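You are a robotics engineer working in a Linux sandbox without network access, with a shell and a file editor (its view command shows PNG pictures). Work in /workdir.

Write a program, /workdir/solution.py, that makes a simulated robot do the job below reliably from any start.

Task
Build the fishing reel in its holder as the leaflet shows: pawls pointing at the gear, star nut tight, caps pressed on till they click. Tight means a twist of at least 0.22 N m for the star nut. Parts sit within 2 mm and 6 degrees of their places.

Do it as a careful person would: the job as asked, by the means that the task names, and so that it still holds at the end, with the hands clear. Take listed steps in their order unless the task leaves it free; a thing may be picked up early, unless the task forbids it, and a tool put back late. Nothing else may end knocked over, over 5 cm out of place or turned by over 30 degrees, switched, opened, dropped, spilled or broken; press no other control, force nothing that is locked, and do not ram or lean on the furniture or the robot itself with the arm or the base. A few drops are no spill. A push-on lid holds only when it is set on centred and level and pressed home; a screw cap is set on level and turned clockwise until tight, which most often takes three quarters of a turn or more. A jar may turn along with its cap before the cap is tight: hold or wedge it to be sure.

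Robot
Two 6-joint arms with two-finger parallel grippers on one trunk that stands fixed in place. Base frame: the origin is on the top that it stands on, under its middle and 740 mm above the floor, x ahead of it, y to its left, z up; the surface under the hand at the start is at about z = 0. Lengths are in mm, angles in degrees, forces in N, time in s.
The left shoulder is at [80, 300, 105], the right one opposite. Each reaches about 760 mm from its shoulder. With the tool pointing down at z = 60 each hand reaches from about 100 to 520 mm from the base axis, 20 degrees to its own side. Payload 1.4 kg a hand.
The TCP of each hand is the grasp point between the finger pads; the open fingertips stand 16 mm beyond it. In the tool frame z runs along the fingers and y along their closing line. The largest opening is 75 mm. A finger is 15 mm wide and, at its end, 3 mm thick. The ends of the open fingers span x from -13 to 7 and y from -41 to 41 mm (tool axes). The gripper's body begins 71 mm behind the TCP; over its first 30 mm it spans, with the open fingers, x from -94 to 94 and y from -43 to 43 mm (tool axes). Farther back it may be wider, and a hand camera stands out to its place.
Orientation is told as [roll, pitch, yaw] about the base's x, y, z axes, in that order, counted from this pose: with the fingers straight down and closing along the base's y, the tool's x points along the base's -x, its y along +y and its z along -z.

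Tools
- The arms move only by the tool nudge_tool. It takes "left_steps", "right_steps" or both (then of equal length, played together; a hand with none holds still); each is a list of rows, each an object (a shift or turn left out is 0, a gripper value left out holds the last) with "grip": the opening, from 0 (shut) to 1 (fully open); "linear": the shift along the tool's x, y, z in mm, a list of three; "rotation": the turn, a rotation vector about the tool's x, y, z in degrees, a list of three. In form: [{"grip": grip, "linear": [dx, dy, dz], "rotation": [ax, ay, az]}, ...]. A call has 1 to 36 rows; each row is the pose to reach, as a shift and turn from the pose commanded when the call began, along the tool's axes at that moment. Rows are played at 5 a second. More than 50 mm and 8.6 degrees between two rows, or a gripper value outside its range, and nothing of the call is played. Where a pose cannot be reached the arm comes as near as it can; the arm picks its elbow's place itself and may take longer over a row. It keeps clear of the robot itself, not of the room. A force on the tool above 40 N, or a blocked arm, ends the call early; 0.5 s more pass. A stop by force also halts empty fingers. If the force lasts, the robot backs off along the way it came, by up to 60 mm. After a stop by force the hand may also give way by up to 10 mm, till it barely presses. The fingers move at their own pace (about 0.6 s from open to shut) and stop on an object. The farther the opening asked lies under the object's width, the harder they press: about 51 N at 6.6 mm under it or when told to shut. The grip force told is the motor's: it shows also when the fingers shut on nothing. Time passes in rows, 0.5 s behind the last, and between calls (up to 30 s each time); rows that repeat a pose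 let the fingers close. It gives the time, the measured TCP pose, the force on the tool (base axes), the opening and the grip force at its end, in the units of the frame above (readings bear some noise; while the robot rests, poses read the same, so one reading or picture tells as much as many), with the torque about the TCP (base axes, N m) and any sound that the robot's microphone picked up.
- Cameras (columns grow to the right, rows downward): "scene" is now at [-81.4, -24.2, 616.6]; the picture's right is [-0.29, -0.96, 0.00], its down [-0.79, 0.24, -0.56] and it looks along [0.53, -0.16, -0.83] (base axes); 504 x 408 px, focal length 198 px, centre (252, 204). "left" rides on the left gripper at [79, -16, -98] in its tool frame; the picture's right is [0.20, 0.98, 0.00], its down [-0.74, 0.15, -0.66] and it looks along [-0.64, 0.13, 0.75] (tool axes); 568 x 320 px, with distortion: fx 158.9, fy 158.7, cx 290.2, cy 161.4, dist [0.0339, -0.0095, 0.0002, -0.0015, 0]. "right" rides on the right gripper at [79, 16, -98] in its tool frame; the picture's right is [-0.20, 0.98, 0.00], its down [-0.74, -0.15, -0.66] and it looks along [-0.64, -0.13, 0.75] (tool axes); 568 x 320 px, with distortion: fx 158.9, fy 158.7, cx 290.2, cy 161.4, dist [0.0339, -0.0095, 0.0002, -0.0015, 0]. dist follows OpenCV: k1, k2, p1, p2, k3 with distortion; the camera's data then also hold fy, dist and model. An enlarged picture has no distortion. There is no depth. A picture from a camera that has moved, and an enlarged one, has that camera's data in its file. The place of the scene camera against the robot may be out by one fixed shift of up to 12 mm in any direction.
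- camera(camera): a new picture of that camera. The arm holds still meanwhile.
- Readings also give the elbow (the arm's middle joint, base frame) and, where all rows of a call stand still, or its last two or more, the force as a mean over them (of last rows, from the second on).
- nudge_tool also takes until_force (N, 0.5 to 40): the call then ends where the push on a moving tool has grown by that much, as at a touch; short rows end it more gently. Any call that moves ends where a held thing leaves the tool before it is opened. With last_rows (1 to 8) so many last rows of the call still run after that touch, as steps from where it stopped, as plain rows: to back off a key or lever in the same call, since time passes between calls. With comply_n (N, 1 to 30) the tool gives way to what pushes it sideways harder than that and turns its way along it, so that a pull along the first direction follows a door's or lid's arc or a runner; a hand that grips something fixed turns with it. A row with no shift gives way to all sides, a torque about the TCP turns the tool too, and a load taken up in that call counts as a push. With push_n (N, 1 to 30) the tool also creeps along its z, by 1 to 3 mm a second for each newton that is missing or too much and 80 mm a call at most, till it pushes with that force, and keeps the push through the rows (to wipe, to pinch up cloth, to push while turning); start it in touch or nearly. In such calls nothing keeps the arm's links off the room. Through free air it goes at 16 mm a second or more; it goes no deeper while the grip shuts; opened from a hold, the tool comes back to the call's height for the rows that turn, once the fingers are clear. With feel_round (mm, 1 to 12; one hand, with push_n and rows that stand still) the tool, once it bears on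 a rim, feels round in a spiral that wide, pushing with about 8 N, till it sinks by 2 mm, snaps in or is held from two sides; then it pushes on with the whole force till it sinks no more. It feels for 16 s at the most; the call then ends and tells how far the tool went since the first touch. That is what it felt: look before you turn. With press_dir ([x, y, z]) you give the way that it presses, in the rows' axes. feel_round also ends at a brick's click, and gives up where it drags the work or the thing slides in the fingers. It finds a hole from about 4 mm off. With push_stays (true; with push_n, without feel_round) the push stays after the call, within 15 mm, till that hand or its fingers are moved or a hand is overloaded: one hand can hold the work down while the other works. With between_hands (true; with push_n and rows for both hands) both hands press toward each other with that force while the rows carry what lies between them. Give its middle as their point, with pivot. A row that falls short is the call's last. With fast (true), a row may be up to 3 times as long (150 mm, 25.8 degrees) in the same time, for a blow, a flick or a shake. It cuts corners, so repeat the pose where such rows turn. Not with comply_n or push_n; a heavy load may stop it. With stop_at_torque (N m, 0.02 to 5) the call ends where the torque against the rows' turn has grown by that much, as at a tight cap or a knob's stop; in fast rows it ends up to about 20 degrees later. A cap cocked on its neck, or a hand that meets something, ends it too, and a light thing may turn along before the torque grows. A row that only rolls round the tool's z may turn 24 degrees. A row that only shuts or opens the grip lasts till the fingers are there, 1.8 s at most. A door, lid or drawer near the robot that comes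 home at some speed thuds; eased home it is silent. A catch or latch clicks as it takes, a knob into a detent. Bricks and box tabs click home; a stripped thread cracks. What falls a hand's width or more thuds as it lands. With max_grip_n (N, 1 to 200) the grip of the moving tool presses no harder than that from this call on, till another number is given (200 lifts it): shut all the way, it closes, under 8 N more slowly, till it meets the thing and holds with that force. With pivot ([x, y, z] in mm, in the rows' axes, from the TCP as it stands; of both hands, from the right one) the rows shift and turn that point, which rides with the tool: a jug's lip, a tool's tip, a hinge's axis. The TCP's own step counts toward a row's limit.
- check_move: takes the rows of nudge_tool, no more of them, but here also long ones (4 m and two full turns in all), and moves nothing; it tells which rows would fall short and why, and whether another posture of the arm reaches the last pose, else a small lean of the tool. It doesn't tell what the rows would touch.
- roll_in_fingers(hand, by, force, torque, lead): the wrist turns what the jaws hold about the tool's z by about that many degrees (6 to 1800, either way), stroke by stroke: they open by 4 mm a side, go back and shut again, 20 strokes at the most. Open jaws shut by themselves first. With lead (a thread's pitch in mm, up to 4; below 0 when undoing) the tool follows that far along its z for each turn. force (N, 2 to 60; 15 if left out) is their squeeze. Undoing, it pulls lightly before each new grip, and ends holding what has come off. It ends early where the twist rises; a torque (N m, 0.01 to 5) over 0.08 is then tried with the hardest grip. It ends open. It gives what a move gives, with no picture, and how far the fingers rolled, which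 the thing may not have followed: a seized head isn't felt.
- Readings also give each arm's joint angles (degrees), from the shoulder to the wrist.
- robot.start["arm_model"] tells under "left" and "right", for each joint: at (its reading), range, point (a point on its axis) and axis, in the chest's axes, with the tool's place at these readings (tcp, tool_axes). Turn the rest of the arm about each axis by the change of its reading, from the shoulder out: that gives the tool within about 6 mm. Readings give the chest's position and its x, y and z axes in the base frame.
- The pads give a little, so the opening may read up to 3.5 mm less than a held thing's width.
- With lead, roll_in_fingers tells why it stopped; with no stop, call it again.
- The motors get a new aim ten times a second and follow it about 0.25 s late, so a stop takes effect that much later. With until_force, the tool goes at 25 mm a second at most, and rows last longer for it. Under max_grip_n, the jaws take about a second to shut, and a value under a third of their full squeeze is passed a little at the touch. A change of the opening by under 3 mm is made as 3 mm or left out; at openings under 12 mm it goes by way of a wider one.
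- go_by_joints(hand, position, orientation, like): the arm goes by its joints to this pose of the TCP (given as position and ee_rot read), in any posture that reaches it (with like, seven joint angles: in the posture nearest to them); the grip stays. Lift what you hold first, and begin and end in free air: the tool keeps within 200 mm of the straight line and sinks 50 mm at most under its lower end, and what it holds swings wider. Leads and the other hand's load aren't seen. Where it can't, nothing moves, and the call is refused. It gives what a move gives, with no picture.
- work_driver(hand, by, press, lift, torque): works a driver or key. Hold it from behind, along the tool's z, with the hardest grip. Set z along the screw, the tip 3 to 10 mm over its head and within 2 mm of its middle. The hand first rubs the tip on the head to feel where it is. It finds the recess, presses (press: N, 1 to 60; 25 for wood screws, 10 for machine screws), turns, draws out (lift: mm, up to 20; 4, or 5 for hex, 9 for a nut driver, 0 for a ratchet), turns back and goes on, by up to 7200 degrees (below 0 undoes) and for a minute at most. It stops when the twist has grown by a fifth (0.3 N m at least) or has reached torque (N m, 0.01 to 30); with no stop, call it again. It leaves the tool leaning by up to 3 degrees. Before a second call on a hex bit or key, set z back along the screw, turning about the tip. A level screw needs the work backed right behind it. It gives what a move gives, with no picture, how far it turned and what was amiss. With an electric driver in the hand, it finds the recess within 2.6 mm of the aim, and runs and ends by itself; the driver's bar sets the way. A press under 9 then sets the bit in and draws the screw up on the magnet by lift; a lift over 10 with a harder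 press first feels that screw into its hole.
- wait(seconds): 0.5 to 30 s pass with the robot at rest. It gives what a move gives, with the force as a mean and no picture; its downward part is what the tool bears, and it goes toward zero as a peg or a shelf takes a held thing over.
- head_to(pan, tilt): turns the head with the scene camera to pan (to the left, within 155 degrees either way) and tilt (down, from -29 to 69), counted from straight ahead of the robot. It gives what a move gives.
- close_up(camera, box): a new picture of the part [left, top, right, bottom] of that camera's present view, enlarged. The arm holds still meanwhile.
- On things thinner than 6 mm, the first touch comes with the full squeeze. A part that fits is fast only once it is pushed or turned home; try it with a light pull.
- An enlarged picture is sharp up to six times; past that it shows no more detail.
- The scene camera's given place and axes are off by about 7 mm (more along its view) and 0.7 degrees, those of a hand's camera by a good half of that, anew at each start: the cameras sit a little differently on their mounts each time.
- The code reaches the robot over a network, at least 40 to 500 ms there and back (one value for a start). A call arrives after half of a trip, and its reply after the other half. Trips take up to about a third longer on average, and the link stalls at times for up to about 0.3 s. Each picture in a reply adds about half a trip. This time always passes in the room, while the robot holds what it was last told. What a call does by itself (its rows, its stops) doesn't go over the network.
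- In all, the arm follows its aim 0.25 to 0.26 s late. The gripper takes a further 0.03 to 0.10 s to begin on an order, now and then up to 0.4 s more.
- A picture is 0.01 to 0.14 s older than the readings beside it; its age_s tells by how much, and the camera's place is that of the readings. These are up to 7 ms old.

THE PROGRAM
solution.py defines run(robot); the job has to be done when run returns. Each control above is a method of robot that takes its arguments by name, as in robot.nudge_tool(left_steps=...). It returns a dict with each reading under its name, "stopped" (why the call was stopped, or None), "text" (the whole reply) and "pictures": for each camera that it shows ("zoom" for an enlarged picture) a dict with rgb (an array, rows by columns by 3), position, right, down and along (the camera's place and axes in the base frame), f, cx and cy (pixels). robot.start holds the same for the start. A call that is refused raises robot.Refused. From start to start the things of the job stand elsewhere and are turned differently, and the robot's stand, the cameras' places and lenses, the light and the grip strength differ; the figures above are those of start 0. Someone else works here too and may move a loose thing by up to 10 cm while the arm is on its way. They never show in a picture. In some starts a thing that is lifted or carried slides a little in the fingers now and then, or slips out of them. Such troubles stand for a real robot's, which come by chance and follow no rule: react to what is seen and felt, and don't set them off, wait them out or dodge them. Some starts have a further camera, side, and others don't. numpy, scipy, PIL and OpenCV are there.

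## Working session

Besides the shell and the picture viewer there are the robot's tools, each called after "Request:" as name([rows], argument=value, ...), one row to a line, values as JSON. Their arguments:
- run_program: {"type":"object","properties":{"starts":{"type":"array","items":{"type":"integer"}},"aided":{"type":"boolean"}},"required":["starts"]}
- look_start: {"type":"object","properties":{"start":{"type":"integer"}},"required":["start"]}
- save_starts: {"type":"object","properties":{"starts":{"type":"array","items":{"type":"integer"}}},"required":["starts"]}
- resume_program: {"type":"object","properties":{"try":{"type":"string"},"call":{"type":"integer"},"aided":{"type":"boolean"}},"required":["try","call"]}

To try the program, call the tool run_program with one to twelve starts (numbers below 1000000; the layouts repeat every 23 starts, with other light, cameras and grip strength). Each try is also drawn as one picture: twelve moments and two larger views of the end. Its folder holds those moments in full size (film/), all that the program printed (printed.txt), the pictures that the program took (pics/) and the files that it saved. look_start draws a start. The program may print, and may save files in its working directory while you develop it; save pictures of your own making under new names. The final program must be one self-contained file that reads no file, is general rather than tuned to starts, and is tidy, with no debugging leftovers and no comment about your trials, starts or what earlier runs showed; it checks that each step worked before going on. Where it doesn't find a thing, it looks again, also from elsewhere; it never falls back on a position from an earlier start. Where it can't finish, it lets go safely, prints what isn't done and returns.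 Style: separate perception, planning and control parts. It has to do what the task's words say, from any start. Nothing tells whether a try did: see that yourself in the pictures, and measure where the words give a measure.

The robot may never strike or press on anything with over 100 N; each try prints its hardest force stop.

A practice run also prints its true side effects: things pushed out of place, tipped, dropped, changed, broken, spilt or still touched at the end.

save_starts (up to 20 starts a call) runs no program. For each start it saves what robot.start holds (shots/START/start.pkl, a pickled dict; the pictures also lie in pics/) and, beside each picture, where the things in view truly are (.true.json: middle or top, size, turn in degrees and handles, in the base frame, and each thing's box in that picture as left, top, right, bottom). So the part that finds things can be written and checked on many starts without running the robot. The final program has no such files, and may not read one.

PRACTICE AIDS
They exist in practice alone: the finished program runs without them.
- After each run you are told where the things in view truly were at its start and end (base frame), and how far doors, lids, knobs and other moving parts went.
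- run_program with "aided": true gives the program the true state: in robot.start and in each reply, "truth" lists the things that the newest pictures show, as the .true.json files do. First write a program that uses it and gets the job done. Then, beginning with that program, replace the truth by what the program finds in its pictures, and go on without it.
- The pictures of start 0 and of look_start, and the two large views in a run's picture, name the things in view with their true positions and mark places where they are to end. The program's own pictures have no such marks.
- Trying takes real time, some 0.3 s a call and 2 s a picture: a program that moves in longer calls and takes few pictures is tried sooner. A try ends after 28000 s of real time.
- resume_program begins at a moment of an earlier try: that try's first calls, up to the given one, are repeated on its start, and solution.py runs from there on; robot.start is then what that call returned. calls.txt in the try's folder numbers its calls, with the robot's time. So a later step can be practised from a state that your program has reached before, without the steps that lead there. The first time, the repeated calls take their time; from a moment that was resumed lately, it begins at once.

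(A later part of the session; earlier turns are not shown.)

```bash
cd /workdir && cat src/45_hand_eye.py
```

```text
# ======================================================================================================
# Perception: where a hand truly is, and what its camera sees
# ======================================================================================================

JOINT_ERRORS = np.array([0.35, 0.35, 0.4, 2.8, 1.8, 1.6])
ERROR_DRIFT = np.array([0.04, 0.06, 0.06, 0.3, 0.2, 0.2, 0.8, 0.8, 1.0])
STRAY = np.array([0.4, 0.4, 0.4, 0.7, 0.5, 0.5, 5.0, 5.0, 5.0])
FAIR_FIT, GOOD_FIT = 0.35, 0.4


class Posture:
    """An arm's joint readings, and a running estimate of how far the true joints and the true tool are off them.

    The tool's position is read rightly where the arm starts; its orientation isn't.
    """

    def __init__(self, side, start):
        self.linkage = Linkage(side)
        self.read = self.gap = None
        self.shunned = []
        self.note(start)
        effect = np.vstack([np.eye(6), -self.linkage.twist(self.read, self.linkage.tool(self.read).p)[:3]]) * JOINT_ERRORS
        self.errors, self.covariance = np.zeros(9), effect @ effect.T + np.diag((1.5 * ERROR_DRIFT) ** 2)

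    def note(self, reply):
        side = self.linkage.side
        roll, pitch, yaw = reply[side + "_ee_rot"]
        read = self.linkage.solve(Pose(reply[side + "_position"], rot_z(yaw) @ rot_y(pitch) @ rot_x(roll) @ TOOL_DOWN))[0]
        if self.read is not None:
            change = np.abs(read - self.read).max()
            self.covariance = self.covariance + np.diag(ERROR_DRIFT ** 2) * min(change / 60 + 0.02 * (change > 0.1), 1.0)
        self.read, self.gap = read, float(reply[side + "_finger_gap"])

    @property
    def tool(self):
        return self.tool_at(self.read)

    def tool_at(self, read):
        return self.linkage.tool(read + self.errors[:6]).shifted(self.errors[6:])

    def nearest_joints(self, tool):
        """The readings that bring the tool nearest to a pose, and how much room they have to the arm's limits."""
        joints, short = self.linkage.solve(tool.shifted(-self.errors[6:]))
        joints = joints - self.errors[:6]
        room = min((joints - LOWEST_JOINTS).min(), (HIGHEST_JOINTS - joints).min(), joints[2] - FOREARM_BEND, min(-2 * short, 1.5 - short))
        return np.clip(joints, LOWEST_JOINTS + 1, HIGHEST_JOINTS - 1), room

    def shun(self, *readings):
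        """Notes joint readings that the arm didn't get to or past."""
        self.shunned += [self.linkage.tool(read) for read in readings]

    def effect_at(self, point):
        return np.hstack([self.linkage.twist(self.read + self.errors[:6], point), np.eye(6)[:, :3]])

    def unsure_at(self, point):
        effect = self.effect_at(point)[:2]
        return math.sqrt(np.linalg.eigvalsh(effect @ self.covariance @ effect.T)[-1])

    def felt(self, point, height):
        """Takes in that a point of the hand touches something at a known height."""
        effect = self.effect_at(point)[2]
        gain = self.covariance @ effect / (effect @ self.covariance @ effect + 0.3 ** 2)
        self.errors = self.errors + gain * (height - point[2])
        self.covariance = self.covariance - np.outer(gain, effect @ self.covariance)

    def blockers(self):
        """The arm, for views of other cameras."""
        return [(Shape(self.linkage.links(self.read + self.errors[:6])), Pose()), (hand_shape(round(self.gap)), self.tool),
                (camera_shape(self.linkage.sign), self.tool)]


class HandEye:
    """A hand's camera. Its views are told in the tool's frame."""

    def __init__(self, robot, posture):
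        self.posture = posture
        self.camera = Camera(robot, posture.linkage.side)
        self.mount = posture.tool.inverse() @ self.camera.told

    def view(self, points, zoom):
        """A view of some points of the base frame, or None if they are out of sight."""
        pictures = self.camera.take(self.posture.tool @ self.mount, points, zoom)
        if not pictures:
            return None
        return View.stitched(pictures, self.mount, [(hand_shape(round(self.posture.gap, 1)), Pose())])

    def calibrate(self):
        """Finds the camera's true place on the hand from the fingertips in its picture; tells if it could."""
        hand = hand_shape(round(self.posture.gap, 1))
        view = self.view(self.posture.tool([(x, y, z) for x, z in ((0, 25), (0, -25)) for y in (-55, 55)]), 3.0)
        view.blockers = []
        doubt = Doubt(spread(8, 0.4), about=self.mount.p)
        poses = [Pose(depth * self.mount.axis) for depth in range(-20, 21, 4)]
        coarse = view.shrunk(0.5)
        fits = [refine([coarse], hand, pose, Pose(), doubt)
                for pose in slide_search(coarse, hand, poses, 15, keep=5, in_plane=False)]
        if not fits:
            return False
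        fit = refine([view], hand, max(fits, key=lambda fit: fit.score).pose, Pose(), doubt, widths=(2, 1.2, 1), spacing=3)
        if fit.score > 0.4:
            self.mount = fit.pose.inverse() @ self.mount
        return fit.score > 0.4

    def follow(self, view, thing, others=(), least=0.3, play=None, yaw_play=3.0, finest=8.0, astray=False, shape=None):
        """Finds a known thing in a view, by its own shape or another, and returns its pose in the tool's frame or None.

        This corrects both the thing's place and the idea of where the hand is, which may have gone astray.
        """
        shape, posture = shape or thing.kind.shape, self.posture
        covariance = posture.covariance + astray * np.diag(STRAY ** 2)
        world = view.moved(posture.tool)
        middle, general, in_depth = sight_errors(world, shape, thing.pose, others)
        about, effect = thing.pose.inverse()(middle), posture.effect_at(middle)
        play = max(thing.unsure, 1.0) if play is None else play
        own = spread((play, play, 0.01), (0.01, 0.01, 40.0 if shape.marks and thing.turned else yaw_play))
        total = effect @ covariance @ effect.T + own + general
        reach = np.clip(2 + 3 * math.sqrt(np.linalg.eigvalsh(total[:3, :3])[-1]), 4, 30 if astray else 45)
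        total += in_depth
        turns = np.arange(-2 * yaw_play, 2 * yaw_play + 1, 6.0) if thing.kind.period and yaw_play > 5 else [0.0]
        ray, depths = unit(middle - world.pose.p), np.arange(-15, 16, 5.0) if astray else [0.0]
        poses = [thing.pose.turned(rot_z(turn)).shifted(depth * ray) for turn in turns for depth in depths]
        fit = locate(world, shape, poses, reach, Doubt(total, about), others, thing.pose, finest, thing.turned, not astray)
        off = np.concatenate([fit.pose(about) - middle, rotation_vector(fit.pose.R @ thing.pose.R.T)])
        pull = np.linalg.solve(total, off)
        if fit.score < least or fit.count < 15 or off @ pull > 80 * fit.score ** 2:
            return None
        if reach > 10 and thing.kind not in LARGE_KINDS and painted_share(world, thing.kind, fit.pose) < 0.5:
            return None
        seen_at = posture.tool.inverse() @ fit.pose
        gain = covariance @ effect.T @ np.linalg.inv(total)
        posture.errors = posture.errors - gain @ off
        posture.covariance = covariance - gain @ (total - np.linalg.inv(fit.information)) @ gain.T
        moved = own @ pull
        thing.pose = thing.pose.turned(rot_z(moved[5]), middle).shifted(flat(moved))
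        thing.unsure = min(thing.unsure, max(2.0, posture.unsure_at(thing.middle)))
        thing.turned &= shape is not thing.kind.shape
        return seen_at

    def insist(self, view, thing, others, least=0.3, **options):
        """Follows a thing; before a poor fit is taken, a good one is looked for farther off."""
        for bar, astray in [(GOOD_FIT, False), (GOOD_FIT, True), (least, False)] + [(FAIR_FIT, True)] * (thing.kind in LARGE_KINDS):
            if seen_at := self.follow(view, thing, others, bar, astray=astray, **options):
                return seen_at
        return None

    def look_round(self, scene, point, reach):
        """Brings the scene up to date around a point: finds the known things again, and notes new ones."""
        zoom = float(np.clip(norm(self.posture.tool(self.mount.p) - point) / reach, 2.5, 4.5))
        view = self.view([point + share * reach * way for way in round_directions(12) for share in (0.1, 0.6, 1)], zoom)
        if view is None:
            return []
        self.clear_cells(scene, view, point, reach)
        world = view.moved(self.posture.tool)
        seen = [thing for thing in scene.near(point, reach) if thing.kind is not LEAFLET and thing.state != FITTED
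                and len(world.outline(*thing.placed)[0]) > 6]
        poses = {}
        for thing in sorted(seen, key=lambda thing: (thing.kind not in LARGE_KINDS, -thing.merit)):
            others = [other.placed for other in scene.near(thing.pose.p, 120, [thing]) if other.unsure < 3]
            if thing.kind in (HOLDER, PLATE) and norm(flat(thing.pose.p - point)) < 40 and not scene.one(PLATE, FITTED):
                thing.pose = right_way_round(world, thing.kind, thing.pose, others)
            if thing.kind in LARGE_KINDS or thing.merit >= SURE:
                poses[thing] = self.follow(view, thing, others, FAIR_FIT if thing.kind in LARGE_KINDS else 0.5,
                                           yaw_play=85.0 if thing.kind is PAWL else 3.0, finest=4.0)
        confirmed = [thing for thing in poses if poses[thing]]
        finder = Finder(view.moved(self.posture.tool))
        finder.explain(FEET, Pose(), 8)
        for thing in scene.near(point, reach + 200):
            if thing.kind is REST and any(washer not in confirmed for washer in scene.resting_washers):
                continue
            if thing in confirmed:
                finder.explain(thing.kind.shape, self.posture.tool @ poses[thing], 2)
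            elif thing.state != LOOSE and thing.kind is not REST or thing.kind in LARGE_KINDS and thing not in seen:
                finder.explain(*thing.placed, 8)
        scene.drop_absent(finder, confirmed)
        for kind in LARGE_KINDS:
            known = scene.one(kind)
            missing = known is None or known in seen and known.state == LOOSE
            if known not in confirmed and (missing or known.merit < SURE):
                sighting = finder.large(kind, point, reach, scene.by_table)
                if sighting and sighting.merit > (0.3 if missing else known.merit):
                    confirmed.append(self.take_in(scene, sighting))
                    finder.explain(kind.shape, sighting.pose)
        for sighting in finder.small(scene.small_kinds, lambda place: norm(flat(place - point)) < reach + 20):
            confirmed.append(self.take_in(scene, sighting))
        scene.map_clutter()
        scene.note_specks(finder, 0.5)
        return confirmed

    def look_on_top(self, scene, base, kind):
        """Notes a part of a kind that lies on a large thing, or on what is built on that."""
        view = self.view(base.middle + 95 * round_directions(12), 3.0)
        pile = [base] + [thing for thing in scene.near(base.pose.p, 90) if thing.state == FITTED]
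        if view and self.insist(view, base, [thing.placed for thing in pile[1:]], 0.25, play=base.unsure):
            world, others = view.moved(self.posture.tool), [thing.placed for thing in pile]
            found = [find_on_top(world, kind, thing, others) for thing in pile if thing.kind in SHELVES]
            best = max(filter(None, found), key=lambda sighting: sighting.merit, default=None)
            if best and best.merit >= SURE:
                self.take_in(scene, best)

    def take_in(self, scene, sighting):
        return scene.take_in(sighting, math.hypot(2.0, self.posture.unsure_at(sighting.pose.p)), True)

    def clear_cells(self, scene, view, point, reach):
        colours = Finder(view.moved(self.posture.tool)).from_above(CELLS)
        near = np.hypot(*(CELLS - point)[..., :2].transpose(2, 0, 1)) < reach + 50
        scene.bare |= ndimage.binary_erosion(colours == TABLE, iterations=2) & near & scene.on_table

    def seated(self, kind, place, rise, others):
        """Fits a thing that sits on a pin, at its place or somewhere above it."""
        shape, heights = kind.shape, np.arange(-2, rise + 1, 2.0)
        view = self.view([place.p + z * UP for z in (0, shape.height + rise)], 4.5 if shape.radius < 30 else 2.0)
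        if view is None:
            return Fit(place, 0.0, 0.0)
        view = view.moved(self.posture.tool).around(np.concatenate([place.raised(z)(shape.corners) for z in (-2, rise)]), 5, 5.0)
        doubt = Doubt(spread((0.6, 0.6, 2), (1, 1, 8)))
        turns = {NUT: (0, -15, 15, 30), PAWL: range(0, 360, 20)}.get(kind, (0,))
        poses = [place.raised(z).turned(rot_z(turn)) for z in heights for turn in turns]
        fits = [refine([view], shape, pose, pose, doubt, others, (4.0, 2.0, 1.2), 4.0) for pose in poses]
        best = max(fits, key=lambda fit: fit.score * math.sqrt(fit.count))
        if best.score < 0.5:
            best.score *= painted_share(view, kind, best.pose)
        return best

    def held(self, view, kind, expected, shift, turn, others):
        """Fits a thing between the fingers. Its doubt is told along the hand's way, the closing line and its own axis."""
        way = unit(np.cross([0, 1, 0], expected.axis))
        axes = np.array([way, np.cross(expected.axis, way), expected.axis]).T
        about, own = expected.inverse()([0, 0, 10]), spread(shift, turn, axes)
        total = own + sight_errors(view, kind.shape, expected, others)[2]
        fit = locate(view, kind.shape, [expected], 2 + 2 * max(shift), Doubt(total, about), others, expected, 8.0)
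        off = np.concatenate([fit.pose(about) - expected(about), rotation_vector(fit.pose.R @ expected.R.T)])
        moved = own @ np.linalg.solve(total, off)
        return Fit(expected.turned(rotation(moved[3:]), expected(about)).shifted(moved[:3]), fit.score, fit.count)
```

```bash
cd /workdir && sed -n 1,420p src/70_job.py
```

```text
# ======================================================================================================
# Control: the steps of the job
# ======================================================================================================

WORST_PLAN = 9.0
TABLE_DROP = 8.0
LIGHT_PUSH, FIRM_PUSH = 3.0, 27.0
SLIDING = (0.7, 0.3, 4.0), (0.7, 6.0, 4.0)
SEEKING = (0, 0), (0, 0), (1.3, 0), (-1.3, 0), (0, 1.3), (0, -1.3), (2.6, 0), (-2.6, 0)
FREE_TWIST, TIGHT_TWIST = 0.14, 0.42


class Stuck(Exception):
    """The job can't go on."""


class Bench:
    """The robot at the table: looking, travelling, taking things up and setting them down."""

    def __init__(self, robot):
        self.robot = robot
        self.scene = Scene()
        self.arms = left, right = [Arm(robot, side) for side in SIDES]
        left.partner, right.partner = right, left
        self.overhead = Camera(robot, "scene")
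        self.has_head = "head pan, tilt" in robot.start
        self.last_places, self.vain_searches, self.vain_looks = {}, [], []
        self.taken_from = None

    def room(self, arm, but=()):
        """The room that an arm has once the other is parked."""
        other = arm.partner.linkage
        return Room(self.scene, arm, other.bulk(other.station(*PARKED)), but)

    def go(self, arm, joints, opening=None):
        """Parks the other arm, and takes an arm to joint readings."""
        if not arm.partner.parked:
            self.park(arm.partner)
        self.travel(arm, joints, opening)

    def park(self, arm, station=PARKED):
        self.travel(arm, arm.linkage.station(*station), may_retreat=not arm.load)

    def travel(self, arm, joints, opening=None, may_retreat=False):
        """Takes an arm to joint readings by a free way. Where there is none, it may first go back as it came."""
        room = Room(self.scene, arm, arm.partner.linkage.bulk(arm.partner.posture.read))
        load = (arm.load.kind.shape, arm.grasp.part) if arm.load else None
        if opening is not None and (opening < arm.gap or room.around_hand(arm.tool, opening) > 2):
            arm.open(opening)
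        path = room.route(joints, arm.gap, load)
        if path is not None:
            arm.travel(path, 30.0 if load else 42.0)
            if opening is not None:
                arm.open(opening)
        elif may_retreat:
            arm.follow(arm.way_back)
            self.travel(arm, joints, opening)
        else:
            arm.posture.shun(joints)
            raise Trouble("no free way for the arm")

    def start(self):
        """Looks over the table with the arms as they stand and with the arms drawn aside."""
        calibrated = [arm.eye.calibrate() for arm in self.arms]
        self.survey()
        for arm, done in zip(self.arms, calibrated):
            if done:
                arm.eye.look_round(self.scene, flat(arm.tool.p) * [0.9, 0.7, 0], 250.0)
            arm.travel(way_out(Room(self.scene, arm, arm.partner.linkage.bulk(arm.partner.posture.read))))
            arm.aim_known = False
            done = done or arm.eye.calibrate()
            arm.travel([arm.linkage.station(*PARKED)])
            if not (done or arm.eye.calibrate()):
                raise Stuck("the fingertips don't show in the hand's camera")
        self.survey()

    def find_holder(self):
        for _ in range(8):
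            with contextlib.suppress(*SETBACKS):
                self.search(HOLDER)
                return self.confirm(self.handiest_arm(self.scene.one(HOLDER)), self.scene.one(HOLDER))
        raise Stuck("the holder doesn't show")

    def handiest_arm(self, thing):
        """The nearer arm, unless only the other one can take a thing."""
        def can_take(arm):
            return thing.kind in HOLDS and first_grasp(self.room(arm), thing) is not None

        arms = sorted(self.arms, key=lambda arm: arm.linkage.reach_to(thing.pose.p))
        return next(filter(can_take, arms), arms[0])

    def survey(self):
        cells = CELLS[::3, ::3].reshape(-1, 3)
        cells = cells[within_reach(cells)]
        cells = np.concatenate([cells, cells[(cells[:, 0] > 400) & (np.abs(cells[:, 1]) < 400)] + LEAFLET.shape.height * UP])
        blockers = [(MAST, Pose())] + [blocker for arm in self.arms for blocker in arm.posture.blockers()]
        for pan in (-30, 30) if self.has_head else (0,):
            if self.has_head:
                self.robot.head_to(pan=pan, tilt=57)
                pose = camera_pose(self.robot.camera(camera="scene")["pictures"]["scene"])
                pictures = self.overhead.take(pose, cells[cells[:, 1] * np.sign(pan) > -200], 4.5)
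            else:
                pictures = self.overhead.take(self.overhead.told, cells, 6.0)
            head = [] if self.has_head else [(HEAD, Pose())]
            self.scene.survey(View.stitched(pictures, camera_pose(pictures[0]), blockers + head))

    def inspect(self, arm, point, reach=70.0):
        """Goes to look at a place from near by, but not from where a look was in vain; returns the things seen there."""
        def staleness(eye):
            return sum(math.exp(-(norm(eye - old) / 60) ** 2) for old in self.vain_looks) / 2

        joints = viewpoint(self.room(arm), point, reach, staleness)
        if joints is None:
            raise Trouble("no place to look from")
        self.go(arm, joints, 50.0)
        return arm.eye.look_round(self.scene, flat(point), reach)

    def search(self, kind):
        """Looks for a loose thing of a kind till one is known for sure; after all looks the likeliest has to do."""
        for _ in self.looks(kind):
            if any(thing.merit >= SURE for thing in self.scene.loose(kind)):
                return
            self.vain_looks += [arm.tool(arm.eye.mount.p) for arm in self.arms if not arm.parked]
        self.vain_searches.append(kind)
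        if not self.scene.loose(kind) or self.vain_searches.count(kind) > 2:
            raise Stuck(f"no {kind.name} is to be seen")
        self.scene.loose(kind)[0].merits[kind] = SURE

    def looks(self, kind):
        """Looks where a kind was last, at what might be it, and all over the table; pauses after each look."""
        scene, last, visited = self.scene, self.last_places.pop(kind, None), []
        likeliest = last if last is not None else flat(scene.one(HOLDER).pose.p) if scene.one(HOLDER) else np.zeros(3)
        scene.specks = []

        def second_looks():
            specks = sorted(scene.specks, key=lambda speck: norm(speck - likeliest))
            for thing, point in [(thing, thing.middle) for thing in scene.might_be(kind)] + [(None, speck) for speck in specks]:
                if all(norm(flat(point - place)) > 30 for place in visited):
                    visited.append(point)
                    if thing:
                        thing.doubt()
                    yield self.glance(point, 70.0)

        if last is not None:
            self.glance(last)
        yield
        for _ in range(2):
            for reach in () if last is None else (110.0, 110.0):
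                yield self.glance(last, reach)
            yield from second_looks()
            scene.searched[:] = False
            for station in (PARKED, ASIDE):
                for arm in self.arms:
                    with contextlib.suppress(Trouble):
                        self.park(arm, station)
                yield self.survey()
            yield from second_looks()
            if kind in scene.lost and kind not in LARGE_KINDS:
                yield self.look_on_top(kind)
            while (point := scene.least_searched(likeliest)) is not None:
                scene.searched |= np.linalg.norm(CELLS - point, axis=2) < 130
                yield self.glance(point)
                yield from second_looks()
            visited.clear()

    def look_on_top(self, kind):
        """Looks from two sides whether a part has fallen onto one of the large things."""
        bases = [thing for thing in self.scene.things if thing.kind in SHELVES and thing.state != FITTED]
        for base, side in itertools.product(bases, (-45, 45)):
            arm = min(self.arms, key=lambda arm: arm.linkage.reach_to(base.pose.p))
            point = base.pose.p + side * heading(arm.linkage.direction_to(base.pose.p) + 90) + 60 * UP
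            joints = steep_viewpoint(self.room(arm), point)
            if joints is not None:
                self.go(arm, joints, FULL_OPENING)
                arm.eye.look_on_top(self.scene, base, kind)

    def glance(self, point, reach=170.0):
        for arm in sorted(self.arms, key=lambda arm: abs(arm.linkage.reach_to(point) - 350)):
            with contextlib.suppress(*SETBACKS):
                return self.inspect(arm, point, reach)

    def confirm(self, arm, thing):
        """Goes to look at a thing from near by, and returns it as it is found there."""
        reach = 70.0 + thing.kind.shape.radius / 2
        looker = arm if viewpoint(self.room(arm), thing.middle, reach) is not None else arm.partner
        try:
            seen = self.inspect(looker, thing.middle, reach)
        except Trouble:
            thing.merits[thing.kind.upright] *= 0.9
            raise
        if looker is not arm:
            self.park(looker)
        seen = [other for other in self.scene.loose(thing.kind) if other in seen and other.merit >= SURE]
        if not seen:
            self.forget(thing)
            raise Trouble(f"the {thing.kind.name} isn't where it was")
        thing = min(seen, key=lambda other: norm(other.pose.p - thing.pose.p))
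        if thing.kind.upright in self.scene.lost and len(lies_of(thing.kind)) > 1:
            self.tell_lie(arm, thing)
        if thing.kind in HOLDS:
            arm.open(HOLDS[thing.kind][0].width + 12)
        return thing

    def tell_lie(self, arm, thing):
        """Looks from right above whether a thing stands upright, or how it lies."""
        joints = steep_viewpoint(self.room(arm), thing.middle)
        if joints is not None:
            self.go(arm, joints, 60.0)
            if view := arm.eye.view(thing.middle + (thing.kind.shape.radius + 8) * round_directions(8), 5.0):
                kind, fit = best_lie(view.moved(arm.tool), thing, self.scene.neighbours(thing))
                if fit.score > 0.25:
                    thing.kind, thing.pose = kind, Pose(flat(fit.pose.p) + thing.pose.p[2] * UP, rot_z(fit.pose.yaw))

    def sight(self, arm, thing, zoom=4.0, **options):
        """Finds a known thing again from where the hand is."""
        view = arm.eye.view(thing.middle + min(thing.kind.shape.radius + 6, 60) * round_directions(8), zoom)
        others = self.scene.neighbours(thing) + ([arm.load.placed] if arm.load else [])
        return view and arm.eye.insist(view, thing, others, **options)

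    def hidden(self, arm, thing):
        """The share of a thing that its neighbours hide from a hand's camera."""
        others = [other.placed for other in self.scene.near(thing.pose.p, 100, [thing])]
        return hidden_share(*thing.placed, arm.tool(arm.eye.mount.p), others)

    def pick(self, arm, thing, grasp):
        """Takes a thing up and finds how it sits in the fingers."""
        hold, shape = grasp.hold, thing.kind.shape
        zoom = 4.5 if shape.radius < 30 else 2.5
        above, target = hold.clearance(thing.kind), thing.pose @ grasp.part.inverse()
        near = min(above, 40.0) - 6

        def failure(reason):
            arm.posture.shun(arm.posture.nearest_joints(target)[0])
            return Trouble(f"the {thing.kind.name} {reason}")

        self.go(arm, arm.posture.nearest_joints(target.raised(above))[0], grasp.opening)
        for height, lower, play in ((above, near, 3.0), (near, 4.0, 1.0)):
            if not self.sight(arm, thing, zoom, play=play) and (height == above or self.hidden(arm, thing) < 0.5):
                raise failure("isn't where it was")
            target = thing.pose @ grasp.part.inverse()
            if not arm.settle(target.raised(height), within=grasp.spare / 2, tries=2):
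                raise failure("can't be reached this way")
            arm.slide(target.raised(lower))
        touched = hold.floor is not None and arm.touch_down(target.raised(hold.floor - hold.height))
        if touched:
            arm.posture.felt(lowest_point(hand_shape(round(arm.gap)), arm.tool), thing.pose.p[2] + hold.floor)
        if not touched or hold.height > hold.floor:
            arm.settle(target, within=1.0, tries=2)
        else:
            arm.relax()
        if not arm.close(hold):
            arm.open(grasp.opening)
            arm.slide(arm.tool.raised(above))
            raise failure("isn't between the fingers")
        part = arm.tool.inverse() @ thing.pose
        part = part.turned(turn_onto(part.axis, part.axis * [1, 0, 1]), part((0, 0, hold.height + 4)))
        grasp.part = part.shifted([0, -part((0, 0, hold.height + 4))[1], 0])
        arm.load, arm.grasp, thing.state, self.taken_from = thing, grasp, HELD, thing.pose.p
        arm.slide(arm.tool.raised(12))
        self.check_load(arm, (1.5, 0.4, 0.4 if touched else 0.9), (0.7, 0.7, 5))

    def check_load(self, arm, shift=(0.3, 0.15, 0.15), turn=(0.3, 0.3, 1.0), view=None):
        """Looks how the load sits in the fingers now."""
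        kind, grasp = arm.load.kind, arm.grasp
        view = view or self.grip_view(arm)
        others = [(other.kind.shape, arm.tool.inverse() @ other.pose) for other in self.scene.near(arm.tool.p, 50)]
        fit, slid = (arm.eye.held(view, kind, grasp.part, *doubt, others) for doubt in ((shift, turn), SLIDING))
        if slid.score > max(fit.score + 0.12, 0.3):
            grasp.part = slid.pose
        elif fit.score > 0.2:
            grasp.part = fit.pose
        arm.load.pose = arm.tool @ grasp.part

    def grip_view(self, arm):
        shape = arm.load.kind.shape
        return arm.eye.view(arm.tool([(0, 0, FINGERTIP)]), 4.0 if shape.radius < 30 else 2.0)

    def forget(self, thing):
        """Gives up the idea of where a thing is; it will be looked for around there first."""
        self.scene.things = [other for other in self.scene.things if other is not thing]
        self.scene.lost.add(thing.kind.upright)
        self.last_places[thing.kind.upright] = flat(thing.pose.p)

    def begin_afresh(self):
        """Allows the poses and the looks again that were in vain."""
        self.vain_looks = []
        for arm in self.arms:
            arm.posture.shunned.clear()

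    def put_aside(self, arm):
        """Sets the load down on some free place, or where it was taken from if that is better for it."""
        spots = free_spots(self.scene, arm.load, arm.linkage, arm.load.pose.p)
        spots.insert(0 if arm.load.kind is WASHER else len(spots), self.taken_from)
        for spot in spots:
            if settings_of(self.room(arm), arm.load.kind, arm.grasp, Pose(spot), 10, TABLE_DROP, turns=ALL_WAYS):
                return self.set_down(arm, Pose(spot), ALL_WAYS)
        if norm(flat(arm.load.pose.p - self.taken_from)) > 20:
            raise Stuck(f"there is no free place for the {arm.load.kind.name}")
        return self.put_under(arm)

    def put_under(self, arm):
        """Sets the load down on what is right under it."""
        arm.lower(arm.tool.raised(-arm.load.pose.p[2] - 3))
        arm.relax()
        thing = arm.load
        self.let_go(arm, LOOSE, thing.pose.p[2] + thing.kind.shape.height)
        self.forget(thing)

    def carry_to(self, arm, thing, spots, suits=lambda pose: True):
        """Sets a thing down on the first of some spots where that can be done, turned so that it suits."""
        room = self.room(arm)
        if first_grasp(room, thing) is None:
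            return False
        for spot in spots:
            turns = with_twins(thing.kind, [turn for turn in thing.kind.yaws(45) if suits(Pose(spot, rot_z(turn)))])
            plan = turns and plan_move(room, thing, Pose(spot), 10, 0, LONG_LEANS, turns)
            if plan:
                self.pick(arm, thing, plan[1])
                self.set_down(arm, Pose(spot), turns)
                return True
        return False

    def draw(self, arm, thing, least, most):
        """Draws a thing over the table, stroke by stroke, till its reach is within bounds; tells if there was a stroke."""
        def beyond():
            return max(least - arm.linkage.reach_to(thing.pose.p), arm.linkage.reach_to(thing.pose.p) - most)

        failed = []
        for count in range(8):
            left, room = beyond(), self.room(arm, [thing])
            stroke = thing.kind in DRAWN and left > 0 and plan_stroke(room, thing, min(left + 20, 45.0), failed)
            if not stroke:
                return count > 0
            if not self.drag(arm, thing, stroke):
                break
            if beyond() > left - 6:
                failed.append(stroke.style)
        return True

    def drag(self, arm, thing, stroke):
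        """Makes a stroke on a thing; tells whether the thing is found again after it."""
        self.go(arm, arm.posture.nearest_joints(stroke.poses(thing)[0].raised(STROKE_CLEARANCE))[0], 0.0)
        for height in (14, 7):
            if not self.sight(arm, thing, 3.5):
                raise Trouble(f"the {thing.kind.name} isn't where it was")
            arm.settle(stroke.poses(thing)[0].raised(height), within=1.5, tries=2)
        for tool in stroke.poses(thing)[::2]:
            arm.slide(tool, 5.0, free=False, push=LIGHT_PUSH)
        arm.slide(arm.tool.raised(20), free=False)
        thing.pose, thing.unsure = thing.pose.shifted(0.6 * stroke.shift), 12.0
        return bool(self.sight(arm, thing, 3.0, yaw_play=15.0))

    def in_the_way(self, arm, thing):
        """The loose thing that most keeps a hand from taking or drawing a thing, or None."""
        loose = [other for other in self.scene.near(thing.pose.p, 260, [thing]) if other.state == LOOSE and other.kind is not WASHER]
        grasp = first_grasp(self.room(arm, loose), thing)
        stroke = None if grasp else plan_stroke(self.room(arm, loose + [thing]), thing)
        tools = [thing.pose @ grasp.part.inverse()] if grasp else stroke.poses(thing) if stroke else []
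        shapes = hand_shape(round(grasp.opening) if grasp else 0), camera_shape(arm.linkage.sign)

        def distance(other):
            points = other.pose(other.kind.shape.cloud)
            return min([FAR] + [shape.distances(tool.inverse()(points)).min() for tool in tools for shape in shapes])

        return min((other for other in loose if distance(other) < 25), key=distance, default=None)

    def make_handy(self, arm, thing, goal, suits=lambda pose: True, away_from=None, depth=0):
        """Takes one step toward having a thing where it suits: draws it along, carries it, or clears its neighbour away.

        Tells whether there was such a step.
        """
        def spots(reach):
            return free_spots(self.scene, thing, arm.linkage, goal, reach, away_from)[:6]

        reach = arm.linkage.reach_to(thing.pose.p)
        bounds = min(reach + 25, CRAMPED_REACH), max(reach - 25, SHORTEST_STROKE_REACH)
        if (self.draw(arm, thing, 0.0, EASY_REACH) or self.carry_to(arm, thing, spots(320), suits)
                or reach > 590 and self.carry_to(arm, thing, spots(480))
                or first_grasp(self.room(arm), thing) is None and self.draw(arm, thing, *bounds)):
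            return True
        blocker = self.in_the_way(arm, thing)
        if blocker is None or depth > 2:
            stroke = None if first_grasp(self.room(arm), thing) else plan_freeing(self.room(arm, [thing]), thing)
            if stroke and not self.drag(arm, thing, stroke):
                self.forget(thing)
            return bool(stroke)
        helper = self.handiest_arm(blocker)
        return self.make_handy(helper, self.confirm(helper, blocker), goal, away_from=thing.pose.p, depth=depth + 1)

    def stand_up(self, arm, thing, goal):
        """Takes one step toward having a tipped part upright: raises it by about a quarter turn, or lays it handy for that.

        Tells whether there was such a step.
        """
        room = self.room(arm)
        grasp = righting_grasp(room, thing)
        if grasp is None:
            return self.make_handy(arm, thing, goal, lambda pose: righting_grasp(room, Thing(thing.kind, pose)))
        self.pick(arm, thing, grasp)
        room, spots = self.room(arm), free_spots(self.scene, thing, arm.linkage, goal)[:4]
        for (kind, raised), spot in itertools.product(raised_grasps(thing.kind, grasp), spots):
            if settings_of(room, kind, raised, Pose(spot), 10, 0, turns=ALL_WAYS):
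                thing.kind, arm.grasp = kind, raised
                self.set_down(arm, Pose(spot), ALL_WAYS)
                self.forget(thing)
                return True
        raise Trouble(f"the {thing.kind.name} can't be stood up")

    def set_down(self, arm, place, turns=None):
        """Sets the load down on the table."""
        setting = settings_of(self.room(arm), arm.load.kind, arm.grasp, place, 10, TABLE_DROP, turns=turns, slack=1.0)
        if setting is None:
            raise Trouble(f"the {arm.load.kind.name} can't be set down")
        place = place @ Pose(R=rot_z(setting.turn))
        self.go(arm, arm.posture.nearest_joints(place.raised(18) @ arm.grasp.part.inverse())[0])
        self.check_load(arm)
        tool = place @ arm.grasp.part.inverse()
        arm.slide(tool.raised(6))
        arm.touch_down(tool.raised(3), 12.0 - setting.short)
```

```bash
cd /workdir && sed -n 420,770p src/70_job.py
```

```text
        arm.touch_down(tool.raised(3), 12.0 - setting.short)
        arm.relax()
        thing = arm.load
        self.let_go(arm, LOOSE, place.p[2] + thing.kind.shape.height)
        thing.pose, thing.unsure = thing.pose.raised(place.p[2] - thing.pose.p[2]), 3.0

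    def let_go(self, arm, state, clear_of):
        """Opens the fingers and draws the hand straight up till its fingertips are above some height."""
        thing, opening = arm.load, arm.grasp.hold.width + 7
        thing.pose, thing.state = thing.pose.levelled(), state
        arm.load = None
        arm.open(opening)
        arm.slide(arm.tool.raised(max(clear_of + 6 - arm.tool((0, 0, FINGERTIP))[2], 5)), 12.0)
        arm.grasp = None


class Builder(Bench):
    """Fits the parts one after the other."""

    def __init__(self, robot):
        super().__init__(robot)
        self.fitted, self.fitter = {}, None
        self.twist, self.tight_grips = 0.0, 0

    def seat_pose(self, seat):
        return self.scene.one(seat.base).pose @ seat.pose

    def approach(self, seat):
        """How far above its seat a part is clear of all that is built."""
        return seat.rise if seat.base is HOLDER else HOLDER_TOP + SPINDLE_TOP - self.seat_pose(seat).p[2]

    def built(self, but):
        """The things that sit on other seats than one: the plate square in its pocket, the others centred on their pins."""
        for seat, thing in self.fitted.items():
            place = self.seat_pose(seat)
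            if seat is not but and seat.base is HOLDER:
                thing.pose = Pose(thing.pose.p, rot_z(place.yaw + np.clip(wrap(thing.pose.yaw - place.yaw), -1, 1)))
            elif seat is not but:
                thing.pose = Pose(place.p, thing.pose.R)
        return [thing for seat, thing in self.fitted.items() if seat is not but]

    def best_plan(self, thing, seat, leans):
        """The arm that can best bring a thing to a seat, with cost and grasp; or None."""
        plans = [(plan_move(self.room(arm), thing, self.seat_pose(seat), self.approach(seat), seat.drop, leans), arm)
                 for arm in self.arms if thing.kind is seat.kind]
        plans = [(arm, *plan) for plan, arm in plans if plan and plan[0] < WORST_PLAN]
        return min(plans, key=lambda plan: plan[1], default=None)

    def fetch(self, seat):
        """Gets a part for a seat into a hand that can fit it; a hand that leans far has to do only where no other can."""
        for leans in (LEANS,) if seat.kind is WASHER else (UPRIGHT_LEANS, LEANS):
            for _ in range(8):
                self.search(seat.kind)
                known = self.scene.loose(seat.kind)[:seat.kind.count]
                plans = {thing: self.best_plan(thing, seat, leans) for thing in known if thing.merit > 0.8 * known[0].merit}
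                thing = min(plans, key=lambda thing: plans[thing][1] if plans[thing] else WORST_PLAN)
                arm = plans[thing][0] if plans[thing] else self.handiest_arm(thing)
                thing = self.confirm(arm, thing)
                plan = self.best_plan(thing, seat, leans)
                if plan and plan[0] is arm:
                    self.pick(arm, thing, plan[2])
                    return arm
                if not plan and not any(self.prepare(one, thing, seat, leans) for one in (arm, arm.partner)):
                    break
        self.forget(thing)
        self.begin_afresh()
        raise Trouble(f"the {seat.kind.name} can't be brought to its place")

    def prepare(self, arm, thing, seat, leans):
        """Takes one step toward having a thing stand so that it can be fitted; tells whether there was such a step."""
        goal = self.seat_pose(seat).p
        if thing.kind is not seat.kind:
            return self.stand_up(arm, thing, goal)
        return self.make_handy(arm, thing, goal, lambda pose: self.best_plan(Thing(seat.kind, pose), seat, leans))

    def sight_seat(self, arm, seat):
        """Looks at the load, the holder and the thing that carries the seat."""
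        holder, base = self.scene.one(HOLDER), self.scene.one(seat.base)
        near = arm.eye.view(arm.tool([(0, 0, FINGERTIP)]), 4.0 if seat.kind.shape.radius < 30 else 2.0)
        views = (arm.eye.view([holder.middle - ahead * unit(flat(arm.tool.R[:, 0]))], 1.8) for ahead in (0, 60, 120))
        wide = next(filter(None, views), None)
        if wide is None:
            raise Trouble("the holder is out of sight")
        if arm.load:
            self.check_load(arm, view=near)
            for view in (near, wide):
                view.blockers.append((arm.load.kind.shape, arm.grasp.part))
        built = self.built(seat)
        seated = [self.fitted[seat]] if seat in self.fitted and not arm.load else []
        found = arm.eye.insist(wide, holder, [thing.placed for thing in seated + built], 0.25, play=holder.unsure / 2, yaw_play=0.5)
        holder.unsure = 0.4
        if base is not holder:
            for thing in [thing for thing in built if thing is base or thing.kind is SPOOL and thing.turned]:
                others = [other.placed for other in seated + built if other is not thing]
                found = arm.eye.follow(wide, thing, others, 0.2, 0.7, 2.0) or found
            pile = {thing: base.pose.inverse() @ thing.pose for thing in self.built(seat) if thing.pose.p[2] >= base.pose.p[2]}
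            whole = Shape(Placed(thing.kind.shape, pose) for thing, pose in pile.items())
            found = arm.eye.follow(near, base, [thing.placed for thing in seated], 0.2, 0.7, 1.0, shape=whole) or found
            for thing in pile.keys() - {base}:
                thing.pose = base.pose @ pile[thing]
        if not found:
            raise Trouble(f"the {base.kind.name} doesn't show")

    def insert(self, arm, seat):
        """Brings the load over its seat, lines it up by sight and lowers it."""
        kind, over = arm.load.kind, self.approach(seat)
        setting = settings_of(self.room(arm), kind, arm.grasp, self.seat_pose(seat), over, seat.drop, slack=1.0)
        if setting is None:
            raise Trouble(f"the {kind.name} has to be taken anew")

        def tool(height):
            return (self.seat_pose(seat) @ Pose(R=rot_z(setting.turn))).raised(height) @ arm.grasp.part.inverse()

        def line_up(pose, **options):
            if not arm.settle(pose, arm.grasp.part.p, **options):
                raise Trouble(f"the {kind.name} can't be lined up")

        def sinks(depth, trial):
            arm.slide(tool(max(seat.rise - depth, setting.short - 1)).shifted(trial), 3.0, free=False)
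            return seat.rise - self.height_over(arm, seat) > 0.7 * depth - 1.4

        self.go(arm, arm.posture.nearest_joints(tool(over + 15))[0])
        if over > seat.rise + 1:
            self.sight_seat(arm, seat)
            line_up(tool(over + 8), within=2.5, tries=1)
            arm.slide(tool(seat.rise + 12), 15.0)
        arm.clicks = 0
        for attempt, (ahead, aside) in enumerate(SEEKING):
            for height in (7, 2.5) if attempt == 0 else (2.5,):
                self.sight_seat(arm, seat)
                arm.slide(tool(seat.rise + height))
            self.sight_seat(arm, seat)
            trial = flat(arm.tool.R @ [ahead, aside, 0])
            line_up(tool(seat.rise + 2).shifted(trial))
            if all(sinks(depth, trial) for depth in (7, 12) if depth == 7 or depth <= seat.rise - setting.short + 1):
                break
            arm.slide(tool(seat.rise + 4), free=False)
        else:
            raise Trouble(f"the {kind.name} won't go on")
        self.fitted[seat] = arm.load
        if kind is NUT:
            return arm.press(arm.tool.raised(-10), 5.0)
        lowered = arm.lower(tool(setting.short))
        if seat.firm:
            arm.press(tool(setting.short), FIRM_PUSH, 0.0 if setting.short else 8.0)
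        elif not lowered and self.height_over(arm, seat) > 3 + (setting.short and seat.drop):
            arm.press(tool(setting.short), FIRM_PUSH / 2)
        elif not setting.short and kind is not SPOOL:  # a push on the spool would jolt the pawls
            arm.press(tool(0), LIGHT_PUSH)
        arm.relax()
        thing = arm.load
        self.let_go(arm, FITTED, self.seat_pose(seat).p[2] + max(seat.rise, kind.shape.height + setting.short))
        thing.pose, thing.unsure = self.seat_pose(seat) @ Pose(R=rot_z(setting.turn)), 1.0

    def see_home(self, arm, seat):
        """Looks whether a part sits on its seat, and presses it down while it doesn't."""
        thing = self.fitted[seat]
        for tries_left in (2, 1, 0):
            off = self.measure(arm, seat)
            home = off.p[2] < 4.5 and arm.clicks if seat.kind in CLICKING else off.p[2] < (1.3 if seat.firm else 2.5)
            straight = seat.kind is not PAWL or abs(off.yaw) < 3
            if home and straight or not tries_left:
                break
            if home:
                self.straighten(arm, seat, off.yaw)
            else:
                self.press_home(arm, seat, thing)
        if not home and (off.p[2] > 3.5 or seat.kind in CLICKING):
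            raise Stuck(f"the {seat.kind.name} doesn't go home")
        if not straight and abs(off.yaw) > 7:
            raise Trouble("the pawl doesn't point at the gear")
        thing.pose = Pose(self.seat_pose(seat).p, thing.pose.R)

    def straighten(self, arm, seat, turned):
        """Grips a pawl on its pin and turns it back."""
        pawl = self.fitted[seat]
        pawl.pose = Pose(self.seat_pose(seat).p + 1.5 * UP, pawl.pose.R)
        plan = plan_move(self.room(arm, [pawl]), pawl, self.seat_pose(seat).raised(1.5), 0, 0)
        if plan:
            grasp = plan[1]
            tool = pawl.pose @ grasp.part.inverse()
            self.go(arm, arm.posture.nearest_joints(tool.raised(14))[0], grasp.opening)
            self.sight_seat(arm, seat)
            tool = Pose(self.seat_pose(seat).p + 1.5 * UP, pawl.pose.R) @ grasp.part.inverse()
            for height in (8, 0):
                arm.settle(tool.raised(height), within=0.6)
            arm.close(grasp.hold)
            arm.slide(arm.tool.turned(rot_z(-turned), self.seat_pose(seat).p), free=False)
            arm.open(grasp.opening)
            arm.slide(arm.tool.raised(14))

    def press_home(self, arm, seat, thing):
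        """Presses on a part from above with the fingertips."""
        place = Pose(self.seat_pose(seat).p, thing.pose.R)
        clear = max(seat.rise - seat.kind.shape.height, seat.drop, thing.pose.p[2] - place.p[2]) + 8
        tool = plan_press(self.room(arm, [thing]), seat.kind, place, clear)
        if tool is None:
            raise Stuck(f"the {seat.kind.name} can't be pressed home")
        self.go(arm, arm.posture.nearest_joints(tool.raised(clear))[0], PRESSING_GAPS[seat.kind])
        self.sight_seat(arm, seat)
        arm.settle(tool.raised(clear - 4), within=0.8)
        arm.lower(tool)
        arm.press(tool, FIRM_PUSH if seat.firm else FIRM_PUSH / 2, 8.0)
        arm.relax()
        arm.slide(tool.raised(clear), 12.0)

    def measure(self, arm, seat):
        """Looks how a part sits, from elsewhere if need be; returns its pose in its seat's frame."""
        thing = self.fitted[seat]
        place = Pose(self.seat_pose(seat).p, thing.pose.R)
        others = [other.placed for other in self.scene.things if other.state == FITTED and other is not thing]

        def hidden(eye):
            return hidden_share(thing.kind.shape, place, eye, others)

        for distance in (None, 70.0, 120.0):
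            joints = distance and viewpoint(self.room(arm), thing.middle, distance, hidden)
            if joints is not None:
                self.go(arm, joints, 50.0)
            if distance or hidden(arm.tool(arm.eye.mount.p)) < 0.5:
                self.sight_seat(arm, seat)
                fit = arm.eye.seated(thing.kind, Pose(self.seat_pose(seat).p, place.R), seat.rise + 2, others)
                if fit.score > GOOD_FIT:
                    thing.pose = Pose(flat(self.seat_pose(seat).p) + fit.pose.p[2] * UP, rot_z(fit.pose.yaw))
                    return self.seat_pose(seat).inverse() @ fit.pose
        self.forget(self.fitted.pop(seat))
        raise Trouble(f"the {seat.kind.name} isn't on its seat")

    def height_over(self, arm, seat):
        return arm.load.pose.p[2] - self.seat_pose(seat).p[2]

    def screw_on(self, arm, seat):
        """Turns the nut stroke by stroke, till it is tight in two grips."""
        nut = self.fitted[seat]
        for _ in range(40):
            if not arm.load:
                arm = self.fitter = max(self.arms, key=lambda one: spanner_grasp(self.room(one), nut)[0] + 40 * (one is arm))
                self.grip_nut(arm, seat, nut)
            self.tight_grips = self.tight_grips + 1 if self.stroke(arm, seat) else 0
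            arm.relax()
            nut.pose, nut.state = Pose(flat(self.seat_pose(seat).p) + nut.pose.p[2] * UP, rot_z(nut.pose.yaw)), FITTED
            arm.load = None
            arm.open(62)
            if self.tight_grips == 2:
                self.scene.one(SPOOL).turned = True
                arm.slide(arm.tool.raised(35), 12.0)
                if self.measure(arm, seat).p[2] > 2.5:
                    raise Stuck("the star nut jams on the thread")
                return
        raise Stuck("the star nut doesn't get tight")

    def stroke(self, arm, seat):
        """Turns the nut as far as the wrist allows, by short steps once it resists; tells whether it got tight."""
        axis = self.seat_pose(seat).p
        tool = Pose(flat(axis) + (arm.load.pose.p[2] - 1) * UP, rot_z(arm.load.pose.yaw)) @ arm.grasp.part.inverse()
        left, twists = free_swing(self.room(arm), tool, axis, arm.gap), [0.0, 0.0]
        arm.slide(tool, free=False, push=5.0)
        while left > 0 and min(twists[-2:]) < TIGHT_TWIST and twists[-1] < 1.5 * TIGHT_TWIST:
            snug = self.twist > FREE_TWIST
            step = min(left, 3 if snug else 24 if self.height_over(arm, seat) < 2.5 else 75)
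            tool = tool.raised(arm.tool.p[2] - 0.3 - tool.p[2])
            if not arm.swing(tool, axis, -step, 5.0, **{} if snug else {"stop_at_torque": 0.3}):
                self.twist = TIGHT_TWIST
                return False
            tool, left = tool.turned(rot_z(-step), axis), left - step
            twists.append(arm.twist)
            self.twist = max(arm.twist, 0.9 * self.twist)
        return twists[-1] >= TIGHT_TWIST

    def grip_nut(self, arm, seat, nut):
        """Swings the open hand back over the nut, and grips it across its points."""
        for _ in range(3):
            axis, yaw = nut.pose.p, nut.pose.yaw
            grasp = spanner_grasp(self.room(arm), nut)[1]
            above = (nut.pose @ grasp.part.inverse()).raised(6)
            if norm(flat(arm.tool.p - axis)) > 15:
                self.go(arm, arm.posture.nearest_joints(above.raised(30))[0], 62)
            angle = arm.posture.read[5] - arm.posture.nearest_joints(above)[0][5]
            arm.slide(above.turned(rot_z(-angle), axis), opening=62)
            arm.swing(above.turned(rot_z(-angle), axis), axis, angle)
            self.measure(arm, seat)
            nut.pose = Pose(nut.pose.p, rot_z(yaw + wrap(nut.pose.yaw - yaw, NUT.period)))
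            if abs(wrap(nut.pose.yaw - yaw)) < 8 and norm(flat(arm.tool.p - axis)) < 15:
                break
        else:
            raise Trouble("the star nut can't be gripped")
        arm.slide(nut.pose @ grasp.part.inverse(), opening=52)
        arm.settle(nut.pose @ grasp.part.inverse(), within=0.8, tries=2)
        arm.close(grasp.hold)
        part = arm.tool.inverse() @ nut.pose
        grasp.part = part.shifted([0, -part.p[1], 0])
        arm.load, arm.grasp, nut.state = nut, grasp, HELD

    def fit(self, seat):
        """Fits one part, and begins again where a step goes wrong."""
        slipped = False
        self.begin_afresh()
        for _ in range(30):
            try:
                for arm in [arm for arm in self.arms if arm.load]:
                    self.recover(arm, seat, slipped)
                if seat not in self.fitted:
                    self.fitter = self.fetch(seat)
                    self.insert(self.fitter, seat)
                return (self.screw_on if seat.kind is NUT else self.see_home)(self.fitter, seat)
            except SETBACKS as trouble:
                print("Once more:", trouble)
                slipped = isinstance(trouble, Slip)
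        raise Stuck(f"the {seat.kind.name} isn't fitted")

    def recover(self, arm, seat, slipped):
        """Frees a hand after a trouble. A part that slipped out right over its seat may be on it."""
        thing, place = arm.load, self.seat_pose(seat)
        over_seat = thing.kind is seat.kind and norm(flat(thing.pose.p - place.p)) < 6
        if slipped or seat in self.fitted:
            arm.load = None
            if over_seat:
                height = np.clip(thing.pose.p[2] - place.p[2], 0, seat.rise)
                self.fitted[seat], thing.state, thing.pose = thing, FITTED, Pose(place.p + height * UP, rot_z(thing.pose.yaw))
            else:
                self.forget(thing)
            arm.open(arm.grasp.hold.width + 7)
        arm.slide(arm.tool.raised(max(place.p[2] + seat.rise + 12 - thing.pose.p[2], 12) if over_seat else 12), free=False)
        if arm.load:
            self.put_aside(arm)

    def finish(self):
        """Sets down what is still in a hand, right below it if nowhere else, and draws the arms aside."""
        for arm in sorted(self.arms, key=lambda arm: arm.load is None):
            for step in (self.put_aside, self.put_aside, self.put_under):
                with contextlib.suppress(Trouble, Stuck):
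                    if arm.load:
                        step(arm)
            with contextlib.suppress(Trouble):
                self.park(arm)


def run(robot):
    builder, done = Builder(robot), 0
    try:
        builder.start()
        builder.find_holder()
        for seat in STEPS:
            builder.fit(seat)
            done = max(done, SEATS.index(seat) + 1)
        print("The reel is built.")
    except (Stuck, *SETBACKS) as reason:
        print(f"Stopped: {reason}. Not done:", ", ".join(seat.kind.name for seat in SEATS[done:]))
    finally:
        builder.finish()
```

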